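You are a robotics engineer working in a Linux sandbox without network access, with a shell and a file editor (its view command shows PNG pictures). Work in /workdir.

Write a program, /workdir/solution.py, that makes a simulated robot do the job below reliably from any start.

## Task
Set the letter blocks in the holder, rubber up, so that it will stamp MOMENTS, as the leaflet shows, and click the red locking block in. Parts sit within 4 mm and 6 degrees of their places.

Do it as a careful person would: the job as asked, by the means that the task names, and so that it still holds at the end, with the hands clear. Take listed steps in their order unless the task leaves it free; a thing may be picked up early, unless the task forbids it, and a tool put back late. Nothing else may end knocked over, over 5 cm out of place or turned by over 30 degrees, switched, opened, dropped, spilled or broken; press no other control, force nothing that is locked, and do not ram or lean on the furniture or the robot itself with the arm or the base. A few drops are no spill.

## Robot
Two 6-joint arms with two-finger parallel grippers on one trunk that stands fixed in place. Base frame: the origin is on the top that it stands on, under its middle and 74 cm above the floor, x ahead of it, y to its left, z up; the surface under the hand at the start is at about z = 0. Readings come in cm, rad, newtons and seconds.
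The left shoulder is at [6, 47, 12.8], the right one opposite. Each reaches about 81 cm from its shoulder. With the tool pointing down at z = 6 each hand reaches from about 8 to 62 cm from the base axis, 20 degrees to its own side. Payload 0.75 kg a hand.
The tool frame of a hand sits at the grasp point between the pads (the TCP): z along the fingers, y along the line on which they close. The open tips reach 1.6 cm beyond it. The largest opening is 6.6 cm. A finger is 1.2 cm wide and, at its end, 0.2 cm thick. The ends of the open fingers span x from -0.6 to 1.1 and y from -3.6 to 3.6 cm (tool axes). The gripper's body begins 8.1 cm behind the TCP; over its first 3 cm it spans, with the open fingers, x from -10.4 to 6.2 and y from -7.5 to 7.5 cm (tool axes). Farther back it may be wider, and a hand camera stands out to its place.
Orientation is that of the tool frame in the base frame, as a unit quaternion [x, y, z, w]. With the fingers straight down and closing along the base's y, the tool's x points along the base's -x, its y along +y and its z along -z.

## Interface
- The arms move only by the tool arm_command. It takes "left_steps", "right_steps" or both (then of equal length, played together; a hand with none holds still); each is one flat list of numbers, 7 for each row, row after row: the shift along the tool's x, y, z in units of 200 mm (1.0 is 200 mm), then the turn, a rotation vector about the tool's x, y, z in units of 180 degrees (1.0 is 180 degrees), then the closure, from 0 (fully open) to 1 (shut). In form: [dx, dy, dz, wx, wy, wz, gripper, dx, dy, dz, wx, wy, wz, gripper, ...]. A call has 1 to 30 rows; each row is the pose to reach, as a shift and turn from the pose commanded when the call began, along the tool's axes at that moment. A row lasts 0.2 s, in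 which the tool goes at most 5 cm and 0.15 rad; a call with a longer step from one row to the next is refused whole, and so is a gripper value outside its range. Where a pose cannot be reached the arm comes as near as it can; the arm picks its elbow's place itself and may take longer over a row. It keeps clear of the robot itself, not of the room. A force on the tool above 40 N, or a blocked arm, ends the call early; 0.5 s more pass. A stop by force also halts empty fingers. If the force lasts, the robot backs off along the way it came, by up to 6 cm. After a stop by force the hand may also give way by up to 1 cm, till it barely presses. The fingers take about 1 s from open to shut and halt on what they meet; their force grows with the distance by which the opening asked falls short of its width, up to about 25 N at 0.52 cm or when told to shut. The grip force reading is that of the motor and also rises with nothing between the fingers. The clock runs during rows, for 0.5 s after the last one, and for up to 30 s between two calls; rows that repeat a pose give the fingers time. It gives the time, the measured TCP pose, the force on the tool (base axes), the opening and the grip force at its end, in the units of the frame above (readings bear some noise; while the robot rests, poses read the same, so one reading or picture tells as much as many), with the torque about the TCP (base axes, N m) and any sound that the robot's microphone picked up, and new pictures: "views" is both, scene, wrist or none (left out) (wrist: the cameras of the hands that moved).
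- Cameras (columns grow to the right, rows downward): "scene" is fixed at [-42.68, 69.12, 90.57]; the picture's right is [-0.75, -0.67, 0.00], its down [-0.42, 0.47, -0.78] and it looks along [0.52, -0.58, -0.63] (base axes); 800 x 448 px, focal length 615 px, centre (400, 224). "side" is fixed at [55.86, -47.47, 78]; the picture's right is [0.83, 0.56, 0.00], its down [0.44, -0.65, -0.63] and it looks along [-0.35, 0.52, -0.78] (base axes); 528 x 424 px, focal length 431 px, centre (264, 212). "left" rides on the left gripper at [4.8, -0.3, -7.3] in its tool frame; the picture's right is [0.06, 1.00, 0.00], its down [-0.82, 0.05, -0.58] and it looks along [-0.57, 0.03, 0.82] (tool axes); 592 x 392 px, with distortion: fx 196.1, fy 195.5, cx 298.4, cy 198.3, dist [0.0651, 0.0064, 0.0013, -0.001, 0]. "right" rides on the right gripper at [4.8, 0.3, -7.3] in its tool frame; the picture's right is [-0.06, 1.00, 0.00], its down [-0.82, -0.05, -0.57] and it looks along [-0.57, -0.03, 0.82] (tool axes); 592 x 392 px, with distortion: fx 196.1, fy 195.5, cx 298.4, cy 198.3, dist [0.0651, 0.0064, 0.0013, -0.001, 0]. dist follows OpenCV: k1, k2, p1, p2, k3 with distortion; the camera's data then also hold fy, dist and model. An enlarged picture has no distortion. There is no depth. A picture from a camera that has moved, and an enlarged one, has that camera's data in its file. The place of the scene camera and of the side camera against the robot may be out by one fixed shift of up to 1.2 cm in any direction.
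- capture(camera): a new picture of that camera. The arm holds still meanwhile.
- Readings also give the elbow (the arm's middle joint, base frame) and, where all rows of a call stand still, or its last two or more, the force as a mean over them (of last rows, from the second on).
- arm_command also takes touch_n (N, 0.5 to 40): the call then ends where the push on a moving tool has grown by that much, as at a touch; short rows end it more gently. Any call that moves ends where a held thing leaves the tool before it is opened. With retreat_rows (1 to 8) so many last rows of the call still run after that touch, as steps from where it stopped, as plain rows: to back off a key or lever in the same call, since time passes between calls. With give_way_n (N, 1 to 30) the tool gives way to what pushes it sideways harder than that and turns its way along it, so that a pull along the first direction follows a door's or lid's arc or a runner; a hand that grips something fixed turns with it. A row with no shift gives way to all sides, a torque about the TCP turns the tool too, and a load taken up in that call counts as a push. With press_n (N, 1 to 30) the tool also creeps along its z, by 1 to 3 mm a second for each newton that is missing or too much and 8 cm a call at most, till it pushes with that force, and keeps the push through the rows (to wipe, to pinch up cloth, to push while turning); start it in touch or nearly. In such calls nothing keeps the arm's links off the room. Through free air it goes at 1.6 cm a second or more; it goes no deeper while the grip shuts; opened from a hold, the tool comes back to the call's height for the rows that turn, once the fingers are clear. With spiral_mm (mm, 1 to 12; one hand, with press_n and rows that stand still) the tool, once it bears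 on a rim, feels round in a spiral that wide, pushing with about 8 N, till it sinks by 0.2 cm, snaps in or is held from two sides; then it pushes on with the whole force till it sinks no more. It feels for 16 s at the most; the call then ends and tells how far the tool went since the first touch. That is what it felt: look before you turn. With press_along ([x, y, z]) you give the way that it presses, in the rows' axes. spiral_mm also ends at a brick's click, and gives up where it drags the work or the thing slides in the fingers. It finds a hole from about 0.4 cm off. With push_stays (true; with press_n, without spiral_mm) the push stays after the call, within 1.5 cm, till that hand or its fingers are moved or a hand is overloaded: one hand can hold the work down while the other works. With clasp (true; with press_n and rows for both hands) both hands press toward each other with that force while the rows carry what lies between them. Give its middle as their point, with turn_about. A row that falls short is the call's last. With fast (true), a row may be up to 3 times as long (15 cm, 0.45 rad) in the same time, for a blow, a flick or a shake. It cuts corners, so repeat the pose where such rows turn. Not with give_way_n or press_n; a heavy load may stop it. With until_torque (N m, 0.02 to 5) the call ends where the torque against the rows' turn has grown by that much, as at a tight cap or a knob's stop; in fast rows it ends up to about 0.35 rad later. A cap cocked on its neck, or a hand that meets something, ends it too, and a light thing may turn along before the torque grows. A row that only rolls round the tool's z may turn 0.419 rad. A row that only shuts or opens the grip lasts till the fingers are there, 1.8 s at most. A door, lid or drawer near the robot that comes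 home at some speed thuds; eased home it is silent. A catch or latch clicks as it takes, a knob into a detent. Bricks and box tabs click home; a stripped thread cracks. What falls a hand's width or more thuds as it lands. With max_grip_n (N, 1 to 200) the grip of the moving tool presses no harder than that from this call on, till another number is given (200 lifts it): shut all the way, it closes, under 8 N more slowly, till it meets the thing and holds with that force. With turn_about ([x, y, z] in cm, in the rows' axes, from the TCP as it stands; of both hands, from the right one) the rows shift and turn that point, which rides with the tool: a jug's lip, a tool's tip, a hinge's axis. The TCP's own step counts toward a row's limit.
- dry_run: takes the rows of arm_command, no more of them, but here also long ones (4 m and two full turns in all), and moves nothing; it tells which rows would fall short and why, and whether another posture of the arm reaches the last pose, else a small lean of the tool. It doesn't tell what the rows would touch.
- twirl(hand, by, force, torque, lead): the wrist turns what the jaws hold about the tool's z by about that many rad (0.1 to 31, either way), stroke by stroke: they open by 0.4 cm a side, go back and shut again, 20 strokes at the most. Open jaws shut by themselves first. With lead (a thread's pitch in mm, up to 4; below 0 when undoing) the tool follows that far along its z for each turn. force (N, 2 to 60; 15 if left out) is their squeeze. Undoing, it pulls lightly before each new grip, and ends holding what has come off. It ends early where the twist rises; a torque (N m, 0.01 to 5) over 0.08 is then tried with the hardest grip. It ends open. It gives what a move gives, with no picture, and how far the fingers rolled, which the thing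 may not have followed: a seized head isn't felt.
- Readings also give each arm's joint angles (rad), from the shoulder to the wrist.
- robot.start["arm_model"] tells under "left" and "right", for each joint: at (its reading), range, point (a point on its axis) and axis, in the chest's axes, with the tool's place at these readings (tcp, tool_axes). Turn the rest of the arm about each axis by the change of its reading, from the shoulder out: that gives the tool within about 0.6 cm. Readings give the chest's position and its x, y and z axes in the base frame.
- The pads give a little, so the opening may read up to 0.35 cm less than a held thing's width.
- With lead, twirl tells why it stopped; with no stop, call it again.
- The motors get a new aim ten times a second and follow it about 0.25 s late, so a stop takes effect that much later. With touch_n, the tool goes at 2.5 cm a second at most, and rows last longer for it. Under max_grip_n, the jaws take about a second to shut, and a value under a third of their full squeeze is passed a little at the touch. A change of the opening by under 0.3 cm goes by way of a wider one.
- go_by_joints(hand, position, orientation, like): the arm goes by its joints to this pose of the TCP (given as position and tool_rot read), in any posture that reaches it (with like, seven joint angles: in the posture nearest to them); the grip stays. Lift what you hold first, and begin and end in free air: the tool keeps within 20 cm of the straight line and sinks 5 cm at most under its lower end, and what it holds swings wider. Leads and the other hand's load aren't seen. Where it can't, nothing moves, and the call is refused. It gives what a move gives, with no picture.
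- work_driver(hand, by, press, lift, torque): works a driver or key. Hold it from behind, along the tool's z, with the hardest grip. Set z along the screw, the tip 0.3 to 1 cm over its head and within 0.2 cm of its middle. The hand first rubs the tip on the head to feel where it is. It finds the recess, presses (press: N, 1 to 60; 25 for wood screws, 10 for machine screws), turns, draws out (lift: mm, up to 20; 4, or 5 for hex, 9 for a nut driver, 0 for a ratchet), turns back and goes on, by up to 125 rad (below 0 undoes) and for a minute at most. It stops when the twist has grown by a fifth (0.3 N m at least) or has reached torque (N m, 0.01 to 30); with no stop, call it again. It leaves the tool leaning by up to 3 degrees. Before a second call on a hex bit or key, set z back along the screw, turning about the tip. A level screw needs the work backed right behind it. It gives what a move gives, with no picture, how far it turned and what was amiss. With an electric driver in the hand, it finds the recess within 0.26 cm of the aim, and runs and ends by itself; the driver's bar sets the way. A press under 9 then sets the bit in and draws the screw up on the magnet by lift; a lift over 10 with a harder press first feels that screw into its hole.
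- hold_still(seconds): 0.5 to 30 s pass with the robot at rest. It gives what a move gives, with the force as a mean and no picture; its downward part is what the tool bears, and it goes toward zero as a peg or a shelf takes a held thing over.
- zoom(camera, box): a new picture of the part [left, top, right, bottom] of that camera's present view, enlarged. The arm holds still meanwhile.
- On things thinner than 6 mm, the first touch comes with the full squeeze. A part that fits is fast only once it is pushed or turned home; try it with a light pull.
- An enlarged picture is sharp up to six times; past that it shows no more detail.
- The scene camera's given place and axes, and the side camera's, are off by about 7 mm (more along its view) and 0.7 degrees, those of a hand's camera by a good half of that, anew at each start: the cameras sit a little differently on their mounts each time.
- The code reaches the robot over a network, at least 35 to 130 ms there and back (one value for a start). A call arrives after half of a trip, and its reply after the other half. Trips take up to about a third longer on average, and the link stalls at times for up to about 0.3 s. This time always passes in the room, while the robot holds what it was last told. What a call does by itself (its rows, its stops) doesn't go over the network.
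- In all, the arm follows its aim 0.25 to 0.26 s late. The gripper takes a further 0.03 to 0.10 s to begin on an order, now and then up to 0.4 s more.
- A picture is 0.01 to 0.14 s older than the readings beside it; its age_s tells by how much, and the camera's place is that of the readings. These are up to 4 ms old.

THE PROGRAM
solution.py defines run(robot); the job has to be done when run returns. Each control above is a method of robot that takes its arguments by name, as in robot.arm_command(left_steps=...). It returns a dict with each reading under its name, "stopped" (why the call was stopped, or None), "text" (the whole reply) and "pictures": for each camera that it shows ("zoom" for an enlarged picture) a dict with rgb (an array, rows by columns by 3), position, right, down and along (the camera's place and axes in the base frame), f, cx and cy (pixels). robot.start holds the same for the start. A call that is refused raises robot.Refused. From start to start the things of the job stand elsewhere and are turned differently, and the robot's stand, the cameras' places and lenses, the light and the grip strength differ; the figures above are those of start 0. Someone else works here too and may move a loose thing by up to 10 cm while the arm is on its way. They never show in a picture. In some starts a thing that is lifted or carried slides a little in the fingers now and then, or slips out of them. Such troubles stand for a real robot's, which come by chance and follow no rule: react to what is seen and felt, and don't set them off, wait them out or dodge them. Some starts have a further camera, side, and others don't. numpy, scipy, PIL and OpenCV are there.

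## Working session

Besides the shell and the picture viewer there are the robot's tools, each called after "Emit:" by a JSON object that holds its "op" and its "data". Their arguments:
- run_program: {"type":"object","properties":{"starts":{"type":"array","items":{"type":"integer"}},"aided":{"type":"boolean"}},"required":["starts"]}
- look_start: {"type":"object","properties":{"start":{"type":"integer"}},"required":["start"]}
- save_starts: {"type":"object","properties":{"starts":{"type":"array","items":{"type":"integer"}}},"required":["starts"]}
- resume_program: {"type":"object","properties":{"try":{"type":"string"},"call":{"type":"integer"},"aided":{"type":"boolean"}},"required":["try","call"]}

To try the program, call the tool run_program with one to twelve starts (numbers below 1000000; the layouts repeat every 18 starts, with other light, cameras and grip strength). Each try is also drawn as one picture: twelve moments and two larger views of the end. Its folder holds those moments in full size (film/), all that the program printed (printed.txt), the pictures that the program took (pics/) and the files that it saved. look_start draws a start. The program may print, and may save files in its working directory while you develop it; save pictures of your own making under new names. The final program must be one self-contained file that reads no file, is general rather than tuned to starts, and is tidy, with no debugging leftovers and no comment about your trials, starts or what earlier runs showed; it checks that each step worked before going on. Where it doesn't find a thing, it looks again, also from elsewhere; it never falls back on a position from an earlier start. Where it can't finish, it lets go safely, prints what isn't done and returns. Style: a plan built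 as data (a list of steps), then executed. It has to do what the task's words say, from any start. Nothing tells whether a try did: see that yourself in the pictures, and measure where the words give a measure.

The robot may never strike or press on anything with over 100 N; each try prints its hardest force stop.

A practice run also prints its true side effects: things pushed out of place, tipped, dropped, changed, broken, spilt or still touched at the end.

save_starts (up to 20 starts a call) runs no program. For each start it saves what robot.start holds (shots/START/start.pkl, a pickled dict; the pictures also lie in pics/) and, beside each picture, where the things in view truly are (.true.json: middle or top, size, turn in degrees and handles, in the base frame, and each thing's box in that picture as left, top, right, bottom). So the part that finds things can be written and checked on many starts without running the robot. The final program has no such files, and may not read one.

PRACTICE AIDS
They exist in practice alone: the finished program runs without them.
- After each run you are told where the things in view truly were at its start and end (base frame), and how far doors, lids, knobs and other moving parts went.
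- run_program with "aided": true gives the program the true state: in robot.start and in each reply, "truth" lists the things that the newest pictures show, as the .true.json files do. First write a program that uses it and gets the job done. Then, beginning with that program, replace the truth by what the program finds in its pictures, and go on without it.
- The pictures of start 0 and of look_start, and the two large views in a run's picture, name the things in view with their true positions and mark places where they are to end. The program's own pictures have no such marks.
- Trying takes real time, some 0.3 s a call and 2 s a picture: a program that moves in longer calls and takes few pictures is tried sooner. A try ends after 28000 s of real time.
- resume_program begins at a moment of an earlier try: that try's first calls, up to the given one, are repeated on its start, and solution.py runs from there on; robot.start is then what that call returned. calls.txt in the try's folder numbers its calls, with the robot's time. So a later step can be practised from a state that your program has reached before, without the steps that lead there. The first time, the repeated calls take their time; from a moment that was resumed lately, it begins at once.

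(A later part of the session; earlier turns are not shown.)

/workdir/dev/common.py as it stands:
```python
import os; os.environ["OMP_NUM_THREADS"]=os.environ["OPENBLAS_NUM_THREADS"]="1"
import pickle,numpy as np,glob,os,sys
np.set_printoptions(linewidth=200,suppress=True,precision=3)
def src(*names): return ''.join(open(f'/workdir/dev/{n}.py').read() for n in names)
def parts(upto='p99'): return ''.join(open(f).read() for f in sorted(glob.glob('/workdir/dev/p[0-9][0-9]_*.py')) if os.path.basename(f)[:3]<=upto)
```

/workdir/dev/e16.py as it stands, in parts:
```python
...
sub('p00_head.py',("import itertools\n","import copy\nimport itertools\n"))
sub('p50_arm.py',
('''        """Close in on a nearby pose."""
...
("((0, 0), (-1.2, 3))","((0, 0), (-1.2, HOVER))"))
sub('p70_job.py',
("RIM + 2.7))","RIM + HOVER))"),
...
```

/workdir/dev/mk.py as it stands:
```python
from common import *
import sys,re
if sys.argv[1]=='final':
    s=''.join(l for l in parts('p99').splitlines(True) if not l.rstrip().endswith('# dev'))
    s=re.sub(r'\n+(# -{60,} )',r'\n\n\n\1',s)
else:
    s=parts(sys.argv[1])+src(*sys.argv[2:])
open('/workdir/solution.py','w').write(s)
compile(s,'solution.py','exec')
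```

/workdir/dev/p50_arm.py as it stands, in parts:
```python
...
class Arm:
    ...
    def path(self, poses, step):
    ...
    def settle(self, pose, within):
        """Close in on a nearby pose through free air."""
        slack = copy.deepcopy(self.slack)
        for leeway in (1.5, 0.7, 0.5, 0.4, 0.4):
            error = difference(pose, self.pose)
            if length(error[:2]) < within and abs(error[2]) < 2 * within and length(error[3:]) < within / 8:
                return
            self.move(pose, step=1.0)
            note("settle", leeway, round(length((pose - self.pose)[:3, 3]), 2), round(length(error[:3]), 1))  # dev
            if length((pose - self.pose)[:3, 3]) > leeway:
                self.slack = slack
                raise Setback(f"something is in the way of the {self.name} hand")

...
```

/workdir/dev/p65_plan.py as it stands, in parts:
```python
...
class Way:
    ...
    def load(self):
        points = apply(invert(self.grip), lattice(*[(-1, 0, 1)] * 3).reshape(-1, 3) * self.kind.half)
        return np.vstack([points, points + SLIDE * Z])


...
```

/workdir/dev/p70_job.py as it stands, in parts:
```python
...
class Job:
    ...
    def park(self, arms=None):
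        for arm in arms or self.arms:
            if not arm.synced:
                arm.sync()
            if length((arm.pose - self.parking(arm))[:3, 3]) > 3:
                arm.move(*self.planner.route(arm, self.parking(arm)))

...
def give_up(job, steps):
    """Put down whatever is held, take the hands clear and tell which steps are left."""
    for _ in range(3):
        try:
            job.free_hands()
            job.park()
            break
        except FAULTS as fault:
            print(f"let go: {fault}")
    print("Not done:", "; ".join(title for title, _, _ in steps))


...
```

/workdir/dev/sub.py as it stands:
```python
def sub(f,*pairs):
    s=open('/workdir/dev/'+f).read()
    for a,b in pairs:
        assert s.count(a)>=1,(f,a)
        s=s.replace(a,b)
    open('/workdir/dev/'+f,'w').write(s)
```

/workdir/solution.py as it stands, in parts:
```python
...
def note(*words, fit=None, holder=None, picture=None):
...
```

```bash
cd /workdir/dev; python - <<'EOF'
import glob,numpy as np,collections
D=collections.defaultdict(list)
for f in sorted(glob.glob('../runs/033*/notes.txt')):
    for l in open(f):
        w=l.split()
        if w[1]=='settle': D[float(w[2])].append(float(w[3]))
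for k,v in D.items(): print(k,len(v),np.percentile(v,[50,90]).round(2),sorted(v)[-9:])
EOF
awk -F'[][]' '($2>=178 && $2<=200)||($2>=280 && $2<=300)||($2>=338 && $2<=350)' ../runs/033_start2/notes.txt | cut -c1-165
```

```text
1.5 260 [0.13 0.26] [0.48, 0.57, 0.62, 1.07, 1.17, 1.18, 1.26, 1.27, 1.29]
0.7 91 [0.13 0.26] [0.27, 0.29, 0.37, 0.92, 0.93, 0.98, 1.08, 1.2, 1.25]
0.5 32 [0.12 0.27] [0.16, 0.17, 0.17, 0.18, 0.19, 0.28, 0.32, 0.34, 0.42]
0.4 28 [0.12 0.21] [0.15, 0.16, 0.16, 0.17, 0.17, 0.2, 0.23, 0.35, 0.41]
[178] in [ 8.09 -0.09  3.6 ] [ 3.7  0.2 -0.3] [ 1.2 -1.4 -1.2]
[179] down [ 8.06 -0.09  3.24] [-1.9 -2.7 -0.4]
[180] home [ 0.06 -0.07  0.12] [-0.   0.3  0.3] [1.  3.9 1.8]
[184] holder 0.56 218 [ 0.    0.   -0.01] [ 0.  -0.1  0. ]
[184] seated M 1.6 0.68 [-0.05  0.02  0.07] [-0.4  1.9  0.2]
[187] examine O left [34.2 17.2  1.9] [(O, 1.81, 0.79, 0, [0, 0, 1]), (O, 1.81, 0.79, 0, [0, 0, 1]), (O, 1.21, 0.49, 2, [0, 0, 1])]
[187] way O left 0.6 6 None
[190] follow 1.74 0.82 [ 0.33  0.   -0.09] [ 0.1 -0.3 -0.2]
[191] settle 1.5 0.13 5.0
[192] follow 1.82 0.78 [ 0.02 -0.04 -0.02] [-0.  0. -0.]
[193] settle 1.5 0.05 2.3
[194] follow 1.85 0.71 [-0.01  0.01  0.01] [-0.4 -0.1 -0.1]
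[195] took 2.87 [ 0.01  0.01 -0.01]
[199] holder 0.7 328 [0.01 0.03 0.02] [ 0.1  0.  -0. ]
[199] grip 1.68 0.75 [ 0.05  0.01  0.66 -0.08  3.66 -0.11]
[199] PRINT set O in slot 2: O has slid in the fingers
[280] examine M left [29.3 23.7  1.9] [(M, 1.88, 0.65, 1, [0, 0, 1]), (M, 1.87, 0.64, 1, [0, 0, 1])]
[280] way M left 0.4 5 None
[282] follow 1.83 0.7 [-0.1  -0.05 -0.04] [-0.2 -0.3 -0.1]
[283] settle 1.5 0.21 4.9
[284] settle 0.7 0.11 0.2
[285] follow 1.83 0.66 [0.02 0.04 0.01] [ 0.2 -0.   0.1]
[286] settle 1.5 0.08 2.3
[287] follow 1.75 0.63 [ 0.02  0.02 -0.02] [ 0.3  0.1 -0. ]
[288] took 2.89 [ 0.03 -0.08  0.08]
[291] holder 0.73 268 [-0.01  0.   -0.02] [-0.  0.  0.]
[291] grip 1.65 0.69 [-0.06  0.02  0.14  0.12  0.6  -0.31]
[292] settle 1.5 0.17 3.1
[293] holder 0.73 158 [0.01 0.   0.  ] [-0. -0.  0.]
[293] grip 1.73 0.59 [ 0.03 -0.01 -0.04 -0.27 -0.25  0.12]
[293] seated O 0.68 0.81 [0.16 0.08 0.16] [ 1.1 -0.8  0.2]
[294] settle 1.5 0.17 1.0
[295] settle 0.7 0.22 0.2
[296] settle 0.5 0.34 0.2
[297] settle 0.4 0.41 0.3
[297] PRINT set M in slot 3: something is in the way of the left hand
[338] follow 1.8 0.68 [ 0.16  0.47 -0.03] [ 0.7  0.3 -0.3]
[339] settle 1.5 0.18 4.6
[340] settle 0.7 0.08 0.2
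[341] follow 1.87 0.65 [ 0.07 -0.01  0.03] [ 0.4 -0.1  0. ]
[342] settle 1.5 0.13 2.1
[343] settle 0.7 0.05 0.1
[344] follow 1.86 0.63 [ 0.   -0.   -0.01] [ 0.1 -0.   0.1]
[345] took 2.85 [ 0.07 -0.09  0.06]
[348] holder 0.73 262 [0.01 0.04 0.  ] [ 0.  0. -0.]
[348] grip 1.68 0.68 [-0.1   0.02  0.64  0.13  3.84 -0.15]
[348] PRINT set M in slot 3: M has slid in the fingers
```

```bash
cd /workdir/dev; python - <<'EOF'
from common import *
log=pickle.load(open('../runs/033_start2/log.pkl','rb'))
for i in range(290,299):
    n,a,r=log[i]
    T=[(t['name'][:3],t['centre'],t['tilt']) for t in r.get('truth',[]) if t['name'][:3] in('pin','yel','let')]
    print(i,n[:4],r.get('left_position'),r.get('left_wrist_force'),np.round(r.get('left_joint angles',[0]),3),T)
EOF
grep -B4 -A1 "settle 0.[45] 0.\(2[3-9]\|[3-9]\)\|settle 1.5 0.[4-9]\|settle 0.7 0.3" ../runs/033_start{9,1014}/notes.txt -h | cut -c1-110 | head -50
```

```text
290 arm_ [24.47, -3.03, 10.22] [-0.6, -1.2, 0.2] [ 1.276  0.524  0.     1.257 -0.168  1.175  2.929] [('pin', [25.4, -9.8, 3.2], 0), ('yel', [25.4, -6.9, 3.2], 0), ('pin', [25.2, -2.5, 8.1], 10), ('let', [25.4, -1.1, 1.8], 0), ('pin', [62.5, -55.0, 2.5], 0)]
291 zoom None None [0] [('pin', [25.4, -9.8, 3.2], 0), ('yel', [25.4, -6.9, 3.2], 0), ('pin', [25.2, -2.5, 8.1], 10), ('let', [25.4, -1.1, 1.8], 0), ('pin', [62.5, -55.0, 2.5], 0)]
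292 arm_ [24.51, -2.88, 7.07] [-0.9, 3.5, -0.4] [ 1.276  0.553  0.     1.312 -0.18   1.1    2.948] [('pin', [25.4, -9.8, 3.2], 0), ('yel', [25.4, -6.9, 3.2], 0), ('pin', [25.3, -2.3, 5.0], 10), ('let', [25.4, -1.1, 1.8], 0), ('pin', [62.5, -55.0, 2.5], 0)]
293 zoom None None [0] [('pin', [25.4, -9.8, 3.2], 0), ('yel', [25.4, -6.9, 3.2], 0), ('pin', [25.3, -2.3, 5.0], 10), ('let', [25.4, -1.1, 1.8], 0), ('pin', [62.5, -55.0, 2.5], 0)]
294 arm_ [24.55, -3.94, 6.82] [-0.5, 2.9, -1.1] [ 1.281  0.586  0.     1.265 -0.182  1.105  2.953] [('pin', [25.4, -9.8, 3.2], 0), ('yel', [25.4, -6.9, 3.2], 0), ('pin', [25.4, -3.3, 4.7], 11), ('let', [25.4, -1.1, 1.8], 0), ('pin', [62.5, -55.0, 2.5], 0)]
295 arm_ [24.63, -3.87, 6.68] [1.1, -2.3, 0.0] [ 1.281  0.586  0.     1.271 -0.187  1.1    2.951] [('pin', [25.4, -9.8, 3.2], 0), ('yel', [25.4, -6.9, 3.2], 0), ('pin', [25.5, -3.2, 4.6], 11), ('let', [25.4, -1.1, 1.8], 0), ('pin', [62.5, -55.0, 2.5], 0)]
296 arm_ [24.45, -3.75, 6.5] [-0.7, -1.8, -0.3] [ 1.283  0.586  0.     1.278 -0.187  1.101  2.955] [('pin', [25.4, -9.8, 3.2], 0), ('yel', [25.4, -6.9, 3.2], 0), ('pin', [25.3, -3.1, 4.4], 11), ('let', [25.4, -1.1, 1.8], 0), ('pin', [62.5, -55.0, 2.5], 0)]
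297 arm_ [24.52, -3.63, 6.45] [0.0, 2.3, -1.8] [ 1.281  0.585  0.     1.279 -0.183  1.101  2.951] [('pin', [25.4, -9.8, 3.2], 0), ('yel', [25.4, -6.9, 3.2], 0), ('pin', [25.3, -3.0, 4.3], 11), ('let', [25.4, -1.1, 1.8], 0), ('pin', [62.5, -55.0, 2.5], 0)]
298 arm_ [24.02, -3.4, 8.81] [-0.4, 0.7, -2.1] [ 1.288  0.559  0.     1.243 -0.18   1.178  2.948] [('pin', [25.4, -9.8, 3.2], 0), ('yel', [25.4, -6.9, 3.2], 0), ('pin', [24.8, -2.8, 6.7], 10), ('let', [25.4, -1.1, 1.8], 0), ('pin', [62.5, -55.0, 2.5], 0)]
[40] grip 1.73 0.7 [-0.01  0.01 -0.09 -0.36  0.45  0.39]
[41] settle 1.5 0.11 3.2
[42] holder 0.71 191 [0.01 0.02 0.  ] [ 0.1 -0.  -0. ]
[42] grip 1.57 0.61 [ 0.01 -0.01 -0.01  0.04  0.12 -0.16]
[43] settle 1.5 0.62 0.8
[44] settle 0.7 0.29 0.6
--
[477] settle 1.5 0.19 3.3
[478] holder 0.59 84 [-0.   -0.01  0.03] [-0.1  0.  -0. ]
[478] grip 1.5 0.66 [ 0.01 -0.   -0.01 -0.06  0.28 -0.22]
[478] seated N 0.96 0.82 [0.19 0.05 0.11] [0.1 2.6 0.3]
[479] settle 1.5 0.48 0.7
[480] settle 0.7 0.37 0.5
[481] settle 0.5 0.05 0.4
--
[646] settle 1.5 0.13 2.9
[647] holder 0.67 59 [ 0.   -0.01  0.02] [-0.1 -0.  -0. ]
[647] grip 0.88 0.58 [-0.01  0.    0.02 -0.08  0.42 -0.43]
[647] seated T 1.57 0.78 [ 0.   -0.02  0.08] [-0.2 -0.2 -0.1]
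[648] settle 1.5 0.46 0.7
[649] settle 0.7 0.13 0.5
```

```bash
cd /workdir/dev; cat > e17.py <<'EOF'
import sys
sys.path.insert(0,'/workdir/dev')
from sub import sub
sub('p50_arm.py',("(1.5, 0.7, 0.5, 0.4, 0.4)","(0.85, 0.7, 0.6, 0.6, 0.6)"))
sub('p70_job.py',("""            job.park()
            break
""","""            job.park()
            steps = [step for step in steps if step[1] is not Job.park]
            break
"""),
("""for title, _, _ in steps))
""","""for title, _, _ in steps) or "nothing")
"""))
EOF
python e17.py; python mk.py final; md5sum /workdir/solution.py; cp /workdir/solution.py final_c.py; grep -c "note(\|# dev\|SHOVE" /workdir/solution.py
```

```text
1fa7789ea766312029bb9dde1e061db5  /workdir/solution.py
0
```

Emit:
{"op": "run_program", "data": {"starts": [1026,1027,1028,1029,1030,1031,1032,1033,1034,1035,1036,1037]}}

```text
start 1026: the program ran to its end; ended at 581 s after 286 calls; force stops 0; side effects: none; picture: runs/034_start1026/film.png
truly, at the start (base frame, cm): pink letter block middle [41.2, -10.0, 2.0], turned 141.0 degrees; yellow letter block middle [35.2, -8.0, 2.0], turned 76.0 degrees; pink letter block middle [23.0, 25.3, 2.0], turned -119.0 degrees; green letter block middle [35.7, -31.1, 2.0], turned 131.0 degrees; blue letter block middle [12.1, -8.0, 1.4], turned -3.0 degrees; orange letter block middle [38.2, -18.8, 2.0], turned -98.0 degrees; white letter block middle [31.3, 6.9, 2.0], turned 62.0 degrees; red locking block middle [45.3, -2.4, 1.3], turned 89.0 degrees; purple letter block middle [36.0, 2.5, 2.0], turned -95.0 degrees; blue project board middle [30.0, -1.0, 0.7], turned -90.0 degrees; letter stamp holder middle [25.5, -1.0, 1.8], turned -90.0 degrees; grey letter block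 middle [30.0, -21.0, 2.0], turned -78.0 degrees; title stamp leaflet middle [58.6, 3.5, 13.3], turned -91.0 degrees
truly, at the end (base frame, cm): pink letter block middle [25.4, -9.7, 3.2], turned -90.0 degrees; yellow letter block middle [25.4, -6.8, 3.2], turned 90.0 degrees; pink letter block middle [25.4, -3.9, 3.2], turned -90.0 degrees; green letter block middle [25.4, -1.2, 3.2], turned -90.0 degrees; blue letter block middle [25.4, 1.2, 3.2], turned -91.0 degrees; orange letter block middle [25.4, 3.6, 3.2], turned -91.0 degrees; white letter block middle [25.4, 5.8, 3.2], turned -91.0 degrees; red locking block middle [25.4, 8.1, 3.1], turned 89.0 degrees; grey letter block middle [30.0, -21.0, 2.0], turned -78.0 degrees; folded cream baby top middle [40.3, 73.6, 3.4], turned -89.0 degrees; folded blue baby top middle [40.4, 73.8, 1.4], turned -91.0 degrees; cream keepsake tray middle [40.2, 74.0, 1.3], turned -90.0 degrees; green twine spool middle [61.5, 54.0, 2.5], turned 90.0 degrees; pink twine spool middle [62.5, -55.0, 2.5], turned 90.0 degrees
Done: the row stamps MOMENTS and is locked.

start 1027: the program ran to its end; ended at 842 s after 380 calls; force stops 0; side effects: none; picture: runs/034_start1027/film.png
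truly, at the start (base frame, cm): pink letter block middle [5.6, -24.3, 1.8], turned 178.0 degrees; yellow letter block middle [5.7, 16.6, 1.8], turned 88.0 degrees; pink letter block middle [22.0, 24.1, 2.0], turned -177.0 degrees; green letter block middle [24.7, -10.6, 2.0], turned 168.0 degrees; blue letter block middle [13.0, 30.6, 2.0], turned -77.0 degrees; orange letter block middle [21.9, -39.5, 1.4], turned -160.0 degrees; white letter block middle [12.8, -34.9, 1.6], turned 43.0 degrees; red locking block middle [35.7, 12.5, 1.0], turned 166.0 degrees; purple letter block middle [26.0, 2.5, 2.0], turned -95.0 degrees; grey letter block middle [20.0, -21.0, 2.0], turned -78.0 degrees; title stamp leaflet middle [48.0, -1.0, 13.3], turned -90.0 degrees; blue project board middle [20.0, -1.0, 0.7], turned -90.0 degrees; letter stamp holder middle [15.5, -1.0, 1.8], turned -90.0 degrees; pink twine spool middle [52.5, -55.0, 2.5], turned 90.0 degrees
truly, at the end (base frame, cm): pink letter block middle [15.4, -9.6, 3.2], turned -90.0 degrees; yellow letter block middle [15.4, -6.7, 3.2], turned -90.0 degrees; pink letter block middle [15.4, -3.8, 3.2], turned -90.0 degrees; green letter block middle [15.4, -0.9, 3.2], turned -90.0 degrees; blue letter block middle [15.4, 1.4, 3.2], turned -90.0 degrees; orange letter block middle [15.4, 3.8, 3.2], turned -90.0 degrees; white letter block middle [15.4, 6.0, 3.2], turned -90.0 degrees; red locking block middle [15.4, 8.3, 3.1], turned 90.0 degrees; grey letter block middle [20.0, -21.0, 2.0], turned -78.0 degrees; green twine spool middle [51.5, 54.0, 2.5], turned 90.0 degrees; pink twine spool middle [52.5, -55.0, 2.5], turned 90.0 degrees; folded cream baby top middle [30.3, 73.6, 3.4], turned -89.0 degrees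; folded blue baby top middle [30.4, 73.8, 1.4], turned -91.0 degrees; cream keepsake tray middle [30.2, 74.0, 1.3], turned -90.0 degrees
set M in slot 1: M is not in sight
Done: the row stamps MOMENTS and is locked.

start 1028: the program ran to its end; ended at 617 s after 290 calls; force stops 0; side effects: none; picture: runs/034_start1028/film.png
truly, at the start (base frame, cm): pink letter block middle [33.1, -34.8, 1.7], turned 167.0 degrees; yellow letter block middle [35.5, 25.2, 2.0], turned -73.0 degrees; pink letter block middle [29.9, 23.8, 2.0], turned -60.0 degrees; green letter block middle [33.4, -15.7, 2.0], turned -93.0 degrees; blue letter block middle [25.1, 18.3, 2.0], turned 39.0 degrees; orange letter block middle [44.3, 9.1, 1.8], turned 75.0 degrees; white letter block middle [19.7, -13.1, 2.0], turned 14.0 degrees; red locking block middle [14.0, -1.0, 1.3], turned -12.0 degrees; grey letter block middle [30.0, -21.0, 2.0], turned -78.0 degrees; letter stamp holder middle [25.5, -1.0, 1.8], turned -90.0 degrees; blue project board middle [30.0, -1.0, 0.7], turned -90.0 degrees; purple letter block middle [36.0, 2.5, 2.0], turned -95.0 degrees; title stamp leaflet middle [58.0, -1.0, 13.3], turned -90.0 degrees
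truly, at the end (base frame, cm): pink letter block middle [25.4, -9.7, 3.2], turned -90.0 degrees; yellow letter block middle [25.4, -6.8, 3.2], turned 90.0 degrees; pink letter block middle [25.4, -3.9, 3.2], turned -90.0 degrees; green letter block middle [25.4, -1.2, 3.2], turned -90.0 degrees; blue letter block middle [25.4, 1.1, 3.2], turned -90.0 degrees; orange letter block middle [25.4, 3.6, 3.2], turned -90.0 degrees; white letter block middle [25.4, 5.8, 3.2], turned -90.0 degrees; red locking block middle [25.4, 8.1, 3.1], turned 90.0 degrees; grey letter block middle [30.0, -21.0, 2.0], turned -78.0 degrees; folded cream baby top middle [40.2, 73.6, 3.4], turned -89.0 degrees; folded blue baby top middle [40.4, 73.8, 1.4], turned -91.0 degrees; cream keepsake tray middle [40.2, 74.0, 1.3], turned -90.0 degrees; green twine spool middle [61.5, 54.0, 2.5], turned 90.0 degrees; pink twine spool middle [62.5, -55.0, 2.5], turned 90.0 degrees
Done: the row stamps MOMENTS and is locked.

start 1029: the program ran to its end; ended at 6 s after 3 calls; force stops 0; side effects: none; picture: runs/034_start1029/film.png
truly, at the start (base frame, cm): pink letter block middle [18.2, -6.3, 2.0], turned -47.0 degrees; yellow letter block middle [10.7, 27.8, 1.4], turned -21.0 degrees; pink letter block middle [28.9, 27.6, 1.7], turned -44.0 degrees; green letter block middle [42.7, -21.0, 2.0], turned 61.0 degrees; blue letter block middle [15.1, 6.2, 1.7], turned -91.0 degrees; orange letter block middle [27.9, 9.9, 2.0], turned -106.0 degrees; white letter block middle [41.7, 11.9, 2.0], turned 167.0 degrees; red locking block middle [41.2, -1.6, 1.9], turned 116.0 degrees; purple letter block middle [36.0, -2.5, 2.0], turned -95.0 degrees; blue project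 board middle [30.0, -6.0, 0.7], turned -90.0 degrees; letter stamp holder middle [25.5, -6.0, 1.8], turned -90.0 degrees; title stamp leaflet middle [58.2, -5.2, 13.3], turned -89.0 degrees; grey letter block middle [30.0, -26.0, 2.0], turned -78.0 degrees; green twine spool middle [61.5, 49.0, 2.5], turned 90.0 degrees
truly, at the end (base frame, cm): pink letter block middle [18.2, -6.3, 2.0], turned -47.0 degrees; yellow letter block middle [10.7, 27.8, 1.4], turned -21.0 degrees; pink letter block middle [28.9, 27.6, 1.7], turned -44.0 degrees; green letter block middle [42.7, -21.0, 2.0], turned 61.0 degrees; blue letter block middle [15.1, 6.2, 1.7], turned -91.0 degrees; orange letter block middle [27.9, 9.9, 2.0], turned -106.0 degrees; white letter block middle [41.7, 11.9, 2.0], turned 167.0 degrees; red locking block middle [41.2, -1.6, 1.9], turned 116.0 degrees; purple letter block middle [36.0, -2.5, 2.0], turned -95.0 degrees; blue project board middle [30.0, -6.0, 0.7], turned -90.0 degrees; letter stamp holder middle [25.5, -6.0, 1.8], turned -90.0 degrees; title stamp leaflet middle [58.2, -5.2, 13.3], turned -89.0 degrees; grey letter block middle [30.0, -26.0, 2.0], turned -78.0 degrees; folded cream baby top middle [40.2, 68.6, 3.4], turned -89.0 degrees; folded blue baby top middle [40.4, 68.8, 1.4], turned -91.0 degrees; cream keepsake tray middle [40.2, 69.0, 1.3], turned -90.0 degrees
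find the holder and the blocks: go_by_joints was refused: -1174.6376272061657 is not a number from -17.4533 to 17.4533
find the holder and the blocks: the right arm has no clear way
find the holder and the blocks: the right arm has no clear way
find the holder and the blocks: the right arm has no clear way
find the holder and the blocks: the right arm has no clear way
find the holder and the blocks: the right arm has no clear way
find the holder and the blocks: the right arm has no clear way
find the holder and the blocks: the right arm has no clear way
find the holder and the blocks: the right arm has no clear way
find the holder and the blocks: the right arm has no clear way
let go: the right arm has no clear way
let go: the right arm has no clear way
let go: the right arm has no clear way
Not done: find the holder and the blocks; set M in slot 1; set O in slot 2; set M in slot 3; set E in slot 4; set N in slot 5; set T in slot 6; set S in slot 7; check the letters; click the red locking block in; check the whole row; take the hands clear

start 1030: the program ran to its end; ended at 683 s after 311 calls; force stops 0; side effects: none; picture: runs/034_start1030/film.png
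truly, at the start (base frame, cm): pink letter block middle [46.2, -11.6, 2.0], turned 106.0 degrees; yellow letter block middle [48.1, 1.2, 2.0], turned 162.0 degrees; pink letter block middle [20.6, 21.1, 1.8], turned -12.0 degrees; green letter block middle [47.6, -22.0, 2.0], turned -52.0 degrees; blue letter block middle [45.8, 19.8, 2.0], turned -80.0 degrees; orange letter block middle [46.1, 14.6, 2.0], turned 64.0 degrees; white letter block middle [15.9, -0.5, 1.4], turned 23.0 degrees; red locking block middle [35.7, 28.2, 1.0], turned -67.0 degrees; letter stamp holder middle [30.5, -6.0, 1.8], turned -90.0 degrees; blue project board middle [35.0, -6.0, 0.7], turned -90.0 degrees; purple letter block middle [41.0, -2.5, 2.0], turned -95.0 degrees; grey letter block middle [35.0, -26.0, 2.0], turned -78.0 degrees; title stamp leaflet middle [63.4, -7.4, 13.3], turned -91.0 degrees
truly, at the end (base frame, cm): pink letter block middle [30.4, -14.8, 3.2], turned -90.0 degrees; yellow letter block middle [30.4, -11.9, 3.2], turned 90.0 degrees; pink letter block middle [30.4, -9.0, 3.2], turned -90.0 degrees; green letter block middle [30.4, -6.2, 3.2], turned -90.0 degrees; blue letter block middle [30.4, -3.8, 3.2], turned -90.0 degrees; orange letter block middle [30.4, -1.4, 3.2], turned -90.0 degrees; white letter block middle [30.4, 0.8, 3.2], turned -90.0 degrees; red locking block middle [30.4, 3.1, 3.1], turned 89.0 degrees; grey letter block middle [35.0, -26.0, 2.0], turned -78.0 degrees; folded cream baby top middle [45.3, 68.6, 3.4], turned -89.0 degrees; folded blue baby top middle [45.4, 68.8, 1.4], turned -91.0 degrees; cream keepsake tray middle [45.2, 69.0, 1.3], turned -90.0 degrees; letter stamp holder middle [30.4, -6.1, 1.8], turned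 -90.0 degrees; green twine spool middle [66.5, 49.0, 2.5], turned 90.0 degrees; blue project board middle [35.0, -6.0, 0.7], turned -90.0 degrees
Done: the row stamps MOMENTS and is locked.

start 1031: the program ran to its end; ended at 997 s after 501 calls; force stops 0; side effects: none; picture: runs/034_start1031/film.png
truly, at the start (base frame, cm): pink letter block middle [6.6, 7.5, 2.0], turned -95.0 degrees; yellow letter block middle [8.8, -14.0, 2.0], turned -81.0 degrees; pink letter block middle [12.5, 29.6, 2.0], turned -34.0 degrees; blue letter block middle [8.7, -0.7, 2.0], turned 76.0 degrees; orange letter block middle [29.7, 20.5, 2.0], turned -78.0 degrees; white letter block middle [23.4, -29.8, 2.0], turned -86.0 degrees; red locking block middle [23.8, -6.5, 1.9], turned -158.0 degrees; title stamp leaflet middle [47.8, -0.9, 13.3], turned -88.0 degrees; grey letter block middle [20.0, -21.0, 2.0], turned -78.0 degrees; purple letter block middle [26.0, 2.5, 2.0], turned -95.0 degrees; blue project board middle [20.0, -1.0, 0.7], turned -90.0 degrees; letter stamp holder middle [15.5, -1.0, 1.8], turned -90.0 degrees; green twine spool middle [51.5, 54.0, 2.5], turned 90.0 degrees
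truly, at the end (base frame, cm): pink letter block middle [15.3, -9.6, 3.2], turned -90.0 degrees; yellow letter block middle [15.4, -6.7, 3.2], turned 90.0 degrees; pink letter block middle [15.4, -3.8, 3.2], turned -90.0 degrees; green letter block middle [15.3, -1.1, 3.2], turned -90.0 degrees; blue letter block middle [15.4, 1.3, 3.2], turned -90.0 degrees; orange letter block middle [15.4, 3.8, 3.2], turned -90.0 degrees; white letter block middle [15.4, 6.2, 3.2], turned -91.0 degrees; red locking block middle [15.4, 8.3, 3.1], turned -90.0 degrees; grey letter block middle [20.0, -21.0, 2.0], turned -78.0 degrees; green twine spool middle [51.5, 54.0, 2.5], turned 90.0 degrees; pink twine spool middle [52.5, -55.0, 2.5], turned 90.0 degrees; folded cream baby top middle [30.3, 73.6, 3.4], turned -89.0 degrees; folded blue baby top middle [30.4, 73.8, 1.4], turned -91.0 degrees; cream keepsake tray middle [30.2, 74.0, 1.3], turned -90.0 degrees
set M in slot 1: something is in the way of the left hand
set M in slot 1: something is in the way of the left hand
check the whole row: S does not sit in its slot
Done: the row stamps MOMENTS and is locked.

start 1032: the program ran to its end; ended at 593 s after 281 calls; force stops 0; side effects: none; picture: runs/034_start1032/film.png
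truly, at the start (base frame, cm): pink letter block middle [6.8, -6.7, 2.0], turned -8.0 degrees; yellow letter block middle [5.7, 7.0, 1.9], turned 138.0 degrees; pink letter block middle [34.6, 11.7, 1.8], turned 45.0 degrees; green letter block middle [31.1, -20.1, 2.0], turned -48.0 degrees; blue letter block middle [2.8, -19.9, 1.4], turned -151.0 degrees; orange letter block middle [29.0, -28.2, 2.0], turned 176.0 degrees; white letter block middle [19.2, -20.4, 2.0], turned 164.0 degrees; red locking block middle [29.9, -8.8, 1.9], turned -18.0 degrees; purple letter block middle [26.0, -2.5, 2.0], turned -95.0 degrees; title stamp leaflet middle [48.2, -4.5, 13.3], turned -90.0 degrees; blue project board middle [20.0, -6.0, 0.7], turned -90.0 degrees; letter stamp holder middle [15.5, -6.0, 1.8], turned -90.0 degrees; grey letter block middle [20.0, -26.0, 2.0], turned -78.0 degrees; pink twine spool middle [52.5, -60.0, 2.5], turned 90.0 degrees
truly, at the end (base frame, cm): pink letter block middle [15.4, -14.6, 3.2], turned -90.0 degrees; yellow letter block middle [15.4, -11.7, 3.2], turned 90.0 degrees; pink letter block middle [15.4, -8.8, 3.2], turned -90.0 degrees; green letter block middle [15.4, -6.1, 3.2], turned -90.0 degrees; blue letter block middle [15.4, -3.5, 3.2], turned 90.0 degrees; orange letter block middle [15.4, -1.1, 3.2], turned -90.0 degrees; white letter block middle [15.4, 1.1, 3.2], turned -90.0 degrees; red locking block middle [15.4, 3.3, 3.1], turned 90.0 degrees; grey letter block middle [20.0, -26.0, 2.0], turned -78.0 degrees; folded cream baby top middle [30.3, 68.6, 3.4], turned -89.0 degrees; green twine spool middle [51.5, 49.0, 2.5], turned 90.0 degrees; folded blue baby top middle [30.4, 68.8, 1.4], turned -91.0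 degrees; cream keepsake tray middle [30.2, 69.0, 1.3], turned -90.0 degrees; pink twine spool middle [52.5, -60.0, 2.5], turned 90.0 degrees; blue project board middle [20.0, -6.0, 0.7], turned -90.0 degrees
Done: the row stamps MOMENTS and is locked.

start 1033: the program ran to its end; ended at 891 s after 424 calls; force stops 0; side effects: none; picture: runs/034_start1033/film.png
truly, at the start (base frame, cm): pink letter block middle [14.5, -17.4, 1.6], turned -111.0 degrees; yellow letter block middle [44.5, -16.0, 1.8], turned 96.0 degrees; pink letter block middle [9.8, 20.1, 1.4], turned 70.0 degrees; green letter block middle [42.9, 1.6, 2.0], turned -71.0 degrees; blue letter block middle [24.6, 25.5, 2.0], turned -26.0 degrees; orange letter block middle [44.2, -5.0, 1.9], turned -105.0 degrees; white letter block middle [30.3, -34.1, 1.8], turned -45.0 degrees; red locking block middle [20.4, 34.1, 1.0], turned -109.0 degrees; purple letter block middle [36.0, 2.5, 2.0], turned -95.0 degrees; grey letter block middle [30.0, -21.0, 2.0], turned -78.0 degrees; letter stamp holder middle [25.5, -1.0, 1.8], turned -90.0 degrees; blue project board middle [30.0, -1.0, 0.7], turned -90.0 degrees; title stamp leaflet middle [57.6, -0.8, 13.3], turned -89.0 degrees
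truly, at the end (base frame, cm): pink letter block middle [25.4, -9.7, 3.2], turned -90.0 degrees; yellow letter block middle [25.4, -6.8, 3.2], turned -90.0 degrees; pink letter block middle [25.4, -3.9, 3.2], turned -90.0 degrees; green letter block middle [25.4, -1.3, 3.2], turned -90.0 degrees; blue letter block middle [25.4, 1.1, 3.2], turned 90.0 degrees; orange letter block middle [25.4, 3.5, 3.2], turned -90.0 degrees; white letter block middle [25.3, 5.9, 3.2], turned -90.0 degrees; red locking block middle [25.4, 8.1, 3.1], turned -91.0 degrees; grey letter block middle [30.0, -21.0, 2.0], turned -78.0 degrees; folded cream baby top middle [40.3, 73.6, 3.4], turned -89.0 degrees; folded blue baby top middle [40.4, 73.8, 1.4], turned -91.0 degrees; cream keepsake tray middle [40.2, 74.0, 1.3], turned -90.0 degrees; green twine spool middle [61.5, 54.0, 2.5], turned 90.0 degrees; pink twine spool middle [62.5, -55.0, 2.5], turned 90.0 degrees
set S in slot 7: S is not in sight
Done: the row stamps MOMENTS and is locked.

start 1034: the program ran to its end; ended at 644 s after 313 calls; force stops 0; side effects: none; picture: runs/034_start1034/film.png
truly, at the start (base frame, cm): pink letter block middle [32.7, -34.9, 1.7], turned -38.0 degrees; yellow letter block middle [31.3, 1.7, 2.0], turned -82.0 degrees; pink letter block middle [14.6, 9.6, 1.7], turned 66.0 degrees; green letter block middle [9.6, -27.4, 1.4], turned -150.0 degrees; blue letter block middle [24.0, 15.5, 2.0], turned -173.0 degrees; orange letter block middle [35.2, 25.1, 2.0], turned -71.0 degrees; white letter block middle [41.3, -8.0, 2.0], turned 99.0 degrees; red locking block middle [39.5, 8.7, 1.9], turned -70.0 degrees; grey letter block middle [30.0, -21.0,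 2.0], turned -78.0 degrees; purple letter block middle [36.0, 2.5, 2.0], turned -95.0 degrees; blue project board middle [30.0, -1.0, 0.7], turned -90.0 degrees; letter stamp holder middle [25.5, -1.0, 1.8], turned -90.0 degrees; title stamp leaflet middle [58.2, -8.0, 13.3], turned -90.0 degrees
truly, at the end (base frame, cm): pink letter block middle [25.4, -9.6, 3.2], turned -90.0 degrees; yellow letter block middle [25.4, -6.7, 3.2], turned 90.0 degrees; pink letter block middle [25.4, -3.8, 3.2], turned -90.0 degrees; green letter block middle [25.4, -1.2, 3.2], turned -90.0 degrees; blue letter block middle [25.4, 1.3, 3.2], turned 90.0 degrees; orange letter block middle [25.4, 3.7, 3.2], turned -91.0 degrees; white letter block middle [25.4, 5.9, 3.2], turned -90.0 degrees; red locking block middle [25.4, 8.2, 3.1], turned -90.0 degrees; grey letter block middle [30.0, -21.0, 2.0], turned -78.0 degrees; folded cream baby top middle [40.3, 73.6, 3.4], turned -89.0 degrees; folded blue baby top middle [40.4, 73.8, 1.4], turned -91.0 degrees; cream keepsake tray middle [40.2, 74.0, 1.3], turned -90.0 degrees; green twine spool middle [61.5, 54.0, 2.5], turned 90.0 degrees; pink twine spool middle [62.5, -55.0, 2.5], turned 90.0 degrees
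set O in slot 2: O is no longer where it was
Done: the row stamps MOMENTS and is locked.

start 1035: the program ran to its end; ended at 652 s after 303 calls; force stops 0; side effects: none; picture: runs/034_start1035/film.png
truly, at the start (base frame, cm): pink letter block middle [24.6, -36.7, 1.4], turned -96.0 degrees; yellow letter block middle [14.5, 29.4, 2.0], turned 8.0 degrees; pink letter block middle [26.8, 9.1, 2.0], turned 59.0 degrees; green letter block middle [39.7, -13.4, 1.8], turned 136.0 degrees; blue letter block middle [16.2, 37.5, 1.4], turned 140.0 degrees; orange letter block middle [36.0, -23.4, 2.0], turned 164.0 degrees; white letter block middle [28.6, 17.7, 2.0], turned 113.0 degrees; red locking block middle [17.7, 20.2, 1.9], turned -49.0 degrees; title stamp leaflet middle [53.1, -4.8, 13.3], turned -89.0 degrees; purple letter block middle [31.0, 2.5, 2.0], turned -95.0 degrees; blue project board middle [25.0, -1.0, 0.7], turned -90.0 degrees; grey letter block middle [25.0, -21.0, 2.0], turned -78.0 degrees; letter stamp holder middle [20.5, -1.0, 1.8], turned -90.0 degrees; green twine spool middle [56.5, 54.0, 2.5], turned 90.0 degrees
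truly, at the end (base frame, cm): pink letter block middle [20.5, -9.6, 3.2], turned -90.0 degrees; yellow letter block middle [20.6, -6.7, 3.2], turned 90.0 degrees; pink letter block middle [20.5, -3.8, 3.2], turned -91.0 degrees; green letter block middle [20.4, -1.1, 3.2], turned -90.0 degrees; blue letter block middle [20.4, 1.4, 3.2], turned -90.0 degrees; orange letter block middle [20.5, 3.9, 3.2], turned -90.0 degrees; white letter block middle [20.4, 6.2, 3.2], turned -90.0 degrees; red locking block middle [20.4, 8.2, 3.1], turned 90.0 degrees; grey letter block middle [25.0, -21.0, 2.0], turned -78.0 degrees; folded cream baby top middle [35.2, 73.6, 3.4], turned -89.0 degrees; green twine spool middle [56.5, 54.0, 2.5], turned 90.0 degrees; folded blue baby top middle [35.4, 73.8, 1.4], turned -91.0 degrees; cream keepsake tray middle [35.2, 74.0, 1.3], turned -90.0 degrees; pink twine spool middle [57.5, -55.0, 2.5], turned 90.0 degrees
set S in slot 7: S is no longer where it was
Done: the row stamps MOMENTS and is locked.

start 1036: the program ran to its end; ended at 940 s after 448 calls; force stops 0; side effects: none; picture: runs/034_start1036/film.png
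truly, at the start (base frame, cm): pink letter block middle [20.2, -5.9, 1.8], turned 6.0 degrees; yellow letter block middle [36.6, 6.0, 2.0], turned -146.0 degrees; pink letter block middle [28.1, 24.0, 2.0], turned 12.0 degrees; green letter block middle [46.1, -24.8, 2.0], turned -94.0 degrees; blue letter block middle [22.9, 4.1, 2.0], turned -89.0 degrees; orange letter block middle [45.5, -7.2, 2.0], turned 26.0 degrees; white letter block middle [30.5, 14.2, 2.0], turned -170.0 degrees; red locking block middle [47.7, 4.3, 1.9], turned 93.0 degrees; letter stamp holder middle [30.5, -6.0, 1.8], turned -90.0 degrees; blue project board middle [35.0, -6.0, 0.7], turned -90.0 degrees; purple letter block middle [41.0, -2.5, 2.0], turned -95.0 degrees; grey letter block middle [35.0, -26.0, 2.0], turned -78.0 degrees; title stamp leaflet middle [62.9, -4.3, 13.3], turned -88.0 degrees; green twine spool middle [66.5, 49.0, 2.5], turned 90.0 degrees
truly, at the end (base frame, cm): pink letter block middle [30.4, -14.6, 3.2], turned -90.0 degrees; yellow letter block middle [30.4, -11.7, 3.2], turned -90.0 degrees; pink letter block middle [30.4, -8.8, 3.2], turned -90.0 degrees; green letter block middle [30.4, -6.1, 3.2], turned -90.0 degrees; blue letter block middle [30.4, -3.7, 3.2], turned -90.0 degrees; orange letter block middle [30.4, -1.2, 3.2], turned -90.0 degrees; white letter block middle [30.4, 1.0, 3.2], turned -90.0 degrees; red locking block middle [30.4, 3.3, 3.1], turned 90.0 degrees; grey letter block middle [35.0, -26.0, 2.0], turned -78.0 degrees; folded cream baby top middle [45.2, 68.6, 3.4], turned -89.0 degrees; folded blue baby top middle [45.4, 68.8, 1.4], turned -91.0 degrees; cream keepsake tray middle [45.2, 69.0, 1.3], turned -90.0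 degrees; letter stamp holder middle [30.4, -5.9, 1.8], turned -90.0 degrees; green twine spool middle [66.5, 49.0, 2.5], turned 90.0 degrees; blue project board middle [35.0, -6.0, 0.7], turned -90.0 degrees
click the red locking block in: something is in the way of the left hand
click the red locking block in: something is in the way of the left hand
click the red locking block in: something is in the way of the left hand
Done: the row stamps MOMENTS and is locked.

start 1037: the program ran to its end; ended at 573 s after 277 calls; force stops 0; side effects: none; picture: runs/034_start1037/film.png
truly, at the start (base frame, cm): pink letter block middle [40.1, -16.6, 2.0], turned 51.0 degrees; yellow letter block middle [26.5, -21.5, 2.0], turned -174.0 degrees; pink letter block middle [18.0, 3.5, 2.0], turned 157.0 degrees; green letter block middle [7.6, -16.9, 1.4], turned 84.0 degrees; blue letter block middle [43.2, -4.6, 2.0], turned 63.0 degrees; orange letter block middle [25.7, 9.6, 2.0], turned 29.0 degrees; white letter block middle [15.4, -6.4, 1.8], turned 122.0 degrees; red locking block middle [18.3, 17.7, 1.9], turned 147.0 degrees; purple letter block middle [36.0, -2.5, 2.0], turned -95.0 degrees; grey letter block middle [30.0, -26.0, 2.0], turned -78.0 degrees; blue project board middle [30.0, -6.0, 0.7], turned -90.0 degrees; letter stamp holder middle [25.5, -6.0, 1.8], turned -90.0 degrees; title stamp leaflet middle [58.0, -6.0, 13.3], turned -90.0 degrees
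truly, at the end (base frame, cm): pink letter block middle [25.3, -14.6, 3.2], turned -90.0 degrees; yellow letter block middle [25.4, -11.7, 3.2], turned 90.0 degrees; pink letter block middle [25.4, -8.8, 3.2], turned -90.0 degrees; green letter block middle [25.3, -6.1, 3.2], turned -90.0 degrees; blue letter block middle [25.3, -3.5, 3.2], turned 90.0 degrees; orange letter block middle [25.4, -1.1, 3.2], turned -90.0 degrees; white letter block middle [25.4, 1.1, 3.2], turned -90.0 degrees; red locking block middle [25.4, 3.2, 3.1], turned -90.0 degrees; grey letter block middle [30.0, -26.0, 2.0], turned -78.0 degrees; folded cream baby top middle [40.2, 68.6, 3.4], turned -89.0 degrees; folded blue baby top middle [40.4, 68.8, 1.4], turned -91.0 degrees; cream keepsake tray middle [40.2, 69.0, 1.3], turned -90.0 degrees; green twine spool middle [61.5, 49.0, 2.5], turned 90.0 degrees; pink twine spool middle [62.5, -60.0, 2.5], turned 90.0 degrees; letter stamp holder middle [25.4, -5.9, 1.8], turned -90.0 degrees; blue project board middle [30.0, -6.0, 0.7], turned -90.0 degrees
Done: the row stamps MOMENTS and is locked.
```

```bash
cd /workdir/dev; ls; wc -l p*.py; md5sum ../solution.py final_c.py; cat p20_kin.py
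```

```text
common.py
det.pkl
drop.py
e1.py
e10.py
e11.py
e12.py
e13.py
e14.py
e15.py
e16.py
e17.py
e2.py
e3.py
e4.py
e5.py
e6.py
e7.py
e8.py
e9.py
env.sh
final_a.py
final_b.py
final_c.py
geom.pkl
glyph.pkl
mk.py
nt.py
p00_head.py
p10_geom.py
p20_kin.py
p25_colour.py
p30_picture.py
p35_hand.py
p40_holder.py
p45_block.py
p47_sight.py
p48_ident.py
p50_arm.py
p55_calibration.py
p60_scene.py
p65_plan.py
p70_job.py
pics.py
rec.py
replay.py
sheet.py
shove.py
show.py
sub.py
sv.py
t_a.py
t_b.py
t_blk.py
t_col.py
t_cov.py
t_dry.py
t_dry2.py
t_empty.py
t_err.py
t_f0.py
t_f1.py
t_gap.py
t_gap2.py
t_geom.py
t_glyph.py
t_glyph2.py
t_glyph3.py
t_h.py
t_h2.py
t_id.py
t_kin.py
t_lag.py
t_leaf.py
t_list.py
t_over.py
t_plan.py
t_plan2.py
t_prep.py
t_self.py
t_self2.py
t_spot.py
t_stiff.py
t_sv.py
t_tint.py
tr.py
xl.py
xlib.py
   13 p00_head.py
   81 p10_geom.py
   73 p20_kin.py
   58 p25_colour.py
  163 p30_picture.py
   37 p35_hand.py
   53 p40_holder.py
   73 p45_block.py
  137 p47_sight.py
   61 p48_ident.py
  215 p50_arm.py
   86 p55_calibration.py
  104 p60_scene.py
  230 p65_plan.py
  412 p70_job.py
    5 pics.py
 1801 total
1fa7789ea766312029bb9dde1e061db5  ../solution.py
1fa7789ea766312029bb9dde1e061db5  final_c.py

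# ---------------------------------------------------------------- arm geometry

ELBOW_ROOM = 7.5  # how far an elbow may swing out past its shoulder, as the table stands by a wall


class Linkage:
    """Kinematics of one arm: yaw, shoulder, elbow and a roll-pitch-roll wrist."""

    def __init__(self, model, chest):
        used = [0, 1, 3, 4, 5, 6]
        points = np.array(model["point"])
        self.limits = np.array(model["range"])[used]
        self.sign = np.sign(model["axis"][0][2])
        self.shoulder = points[1] + chest
        upper = points[3] - points[1]
        self.upper = length(upper)
        self.crank = math.acos(upper[2] / self.upper) * np.sign(upper[:2] @ self.heading(model["at"][0])[:2]) - model["at"][1]
        self.fore = length(points[5] - points[3])
        self.hand = length(np.array(model["tcp"]) - points[5])

    def heading(self, yaw):
        return np.array([math.cos(yaw), self.sign * math.sin(yaw), 0])

    def chain(self, joints):
        """Elbow, wrist and tool pose at these joint angles."""
        yaw, lift, bend, roll, pitch, spin = joints
        ahead = self.heading(yaw)
        elbow = self.shoulder + self.upper * (math.sin(lift + self.crank) * ahead + math.cos(lift + self.crank) * Z)
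        forearm = turn(self.sign * yaw * Z) @ turn((lift + bend) * Y)
        wrist = elbow + self.fore * forearm[:, 2]
        tool = forearm @ turn(self.sign * roll * Z) @ turn(pitch * Y) @ turn(self.sign * spin * Z)
        return elbow, wrist, make_pose(tool, wrist + self.hand * tool[:, 2])

    def forward(self, joints):
        return self.chain(joints)[2]

    def jacobian(self, joints):
        pose = self.forward(joints)
        return np.column_stack([difference(self.forward(joints + 1e-4 * step), pose) for step in np.eye(6)]) / 1e-4

    def refine(self, joints, pose):
        """The joint angles near these that give the pose."""
        slope = self.jacobian(joints)
        for _ in range(3):
            joints = joints + np.linalg.lstsq(slope, difference(pose, self.forward(joints)), rcond=1e-5)[0]
        return joints

    def torques(self, joints, force):
        return self.jacobian(joints)[:3].T @ force

    def solve(self, pose, spare=0.0):
        """Elbow-up joint angles for a tool pose, or None; spare (0 to 1) asks for room around the pose."""
        reach = pose[:3, 3] - self.hand * pose[:3, 2] - self.shoulder
        span = length(reach)
        if not 15 < span < self.upper + self.fore - 0.4 - 1.2 * spare:
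            return None
        yaw = self.sign * math.atan2(reach[1], reach[0])
        rise = math.acos((self.upper ** 2 + span ** 2 - self.fore ** 2) / (2 * self.upper * span))
        inner = math.acos((self.upper ** 2 + self.fore ** 2 - span ** 2) / (2 * self.upper * self.fore))
        lift = math.acos(reach[2] / span) - rise - self.crank
        bend = math.pi - inner + self.crank
        if -self.upper * math.sin(lift + self.crank) * math.sin(yaw) > ELBOW_ROOM - 1.5 * spare:
            return None
        wrist = (turn(self.sign * yaw * Z) @ turn((lift + bend) * Y)).T @ pose[:3, :3]
        pitch = math.acos(np.clip(wrist[2, 2], -1, 1))
        roll = self.sign * math.atan2(wrist[1, 2], wrist[0, 2])
        spin = self.sign * math.atan2(wrist[2, 1], -wrist[2, 0])
        joints = np.array([yaw, lift, bend, roll, pitch, spin])
        margin = 0.02 + 0.13 * spare
        inside = np.all(joints > self.limits[:, 0] + margin) and np.all(joints < self.limits[:, 1] - margin)
        return joints if inside and pitch > 0.25 + 0.15 * spare and abs(roll) < 1.9 else None
```

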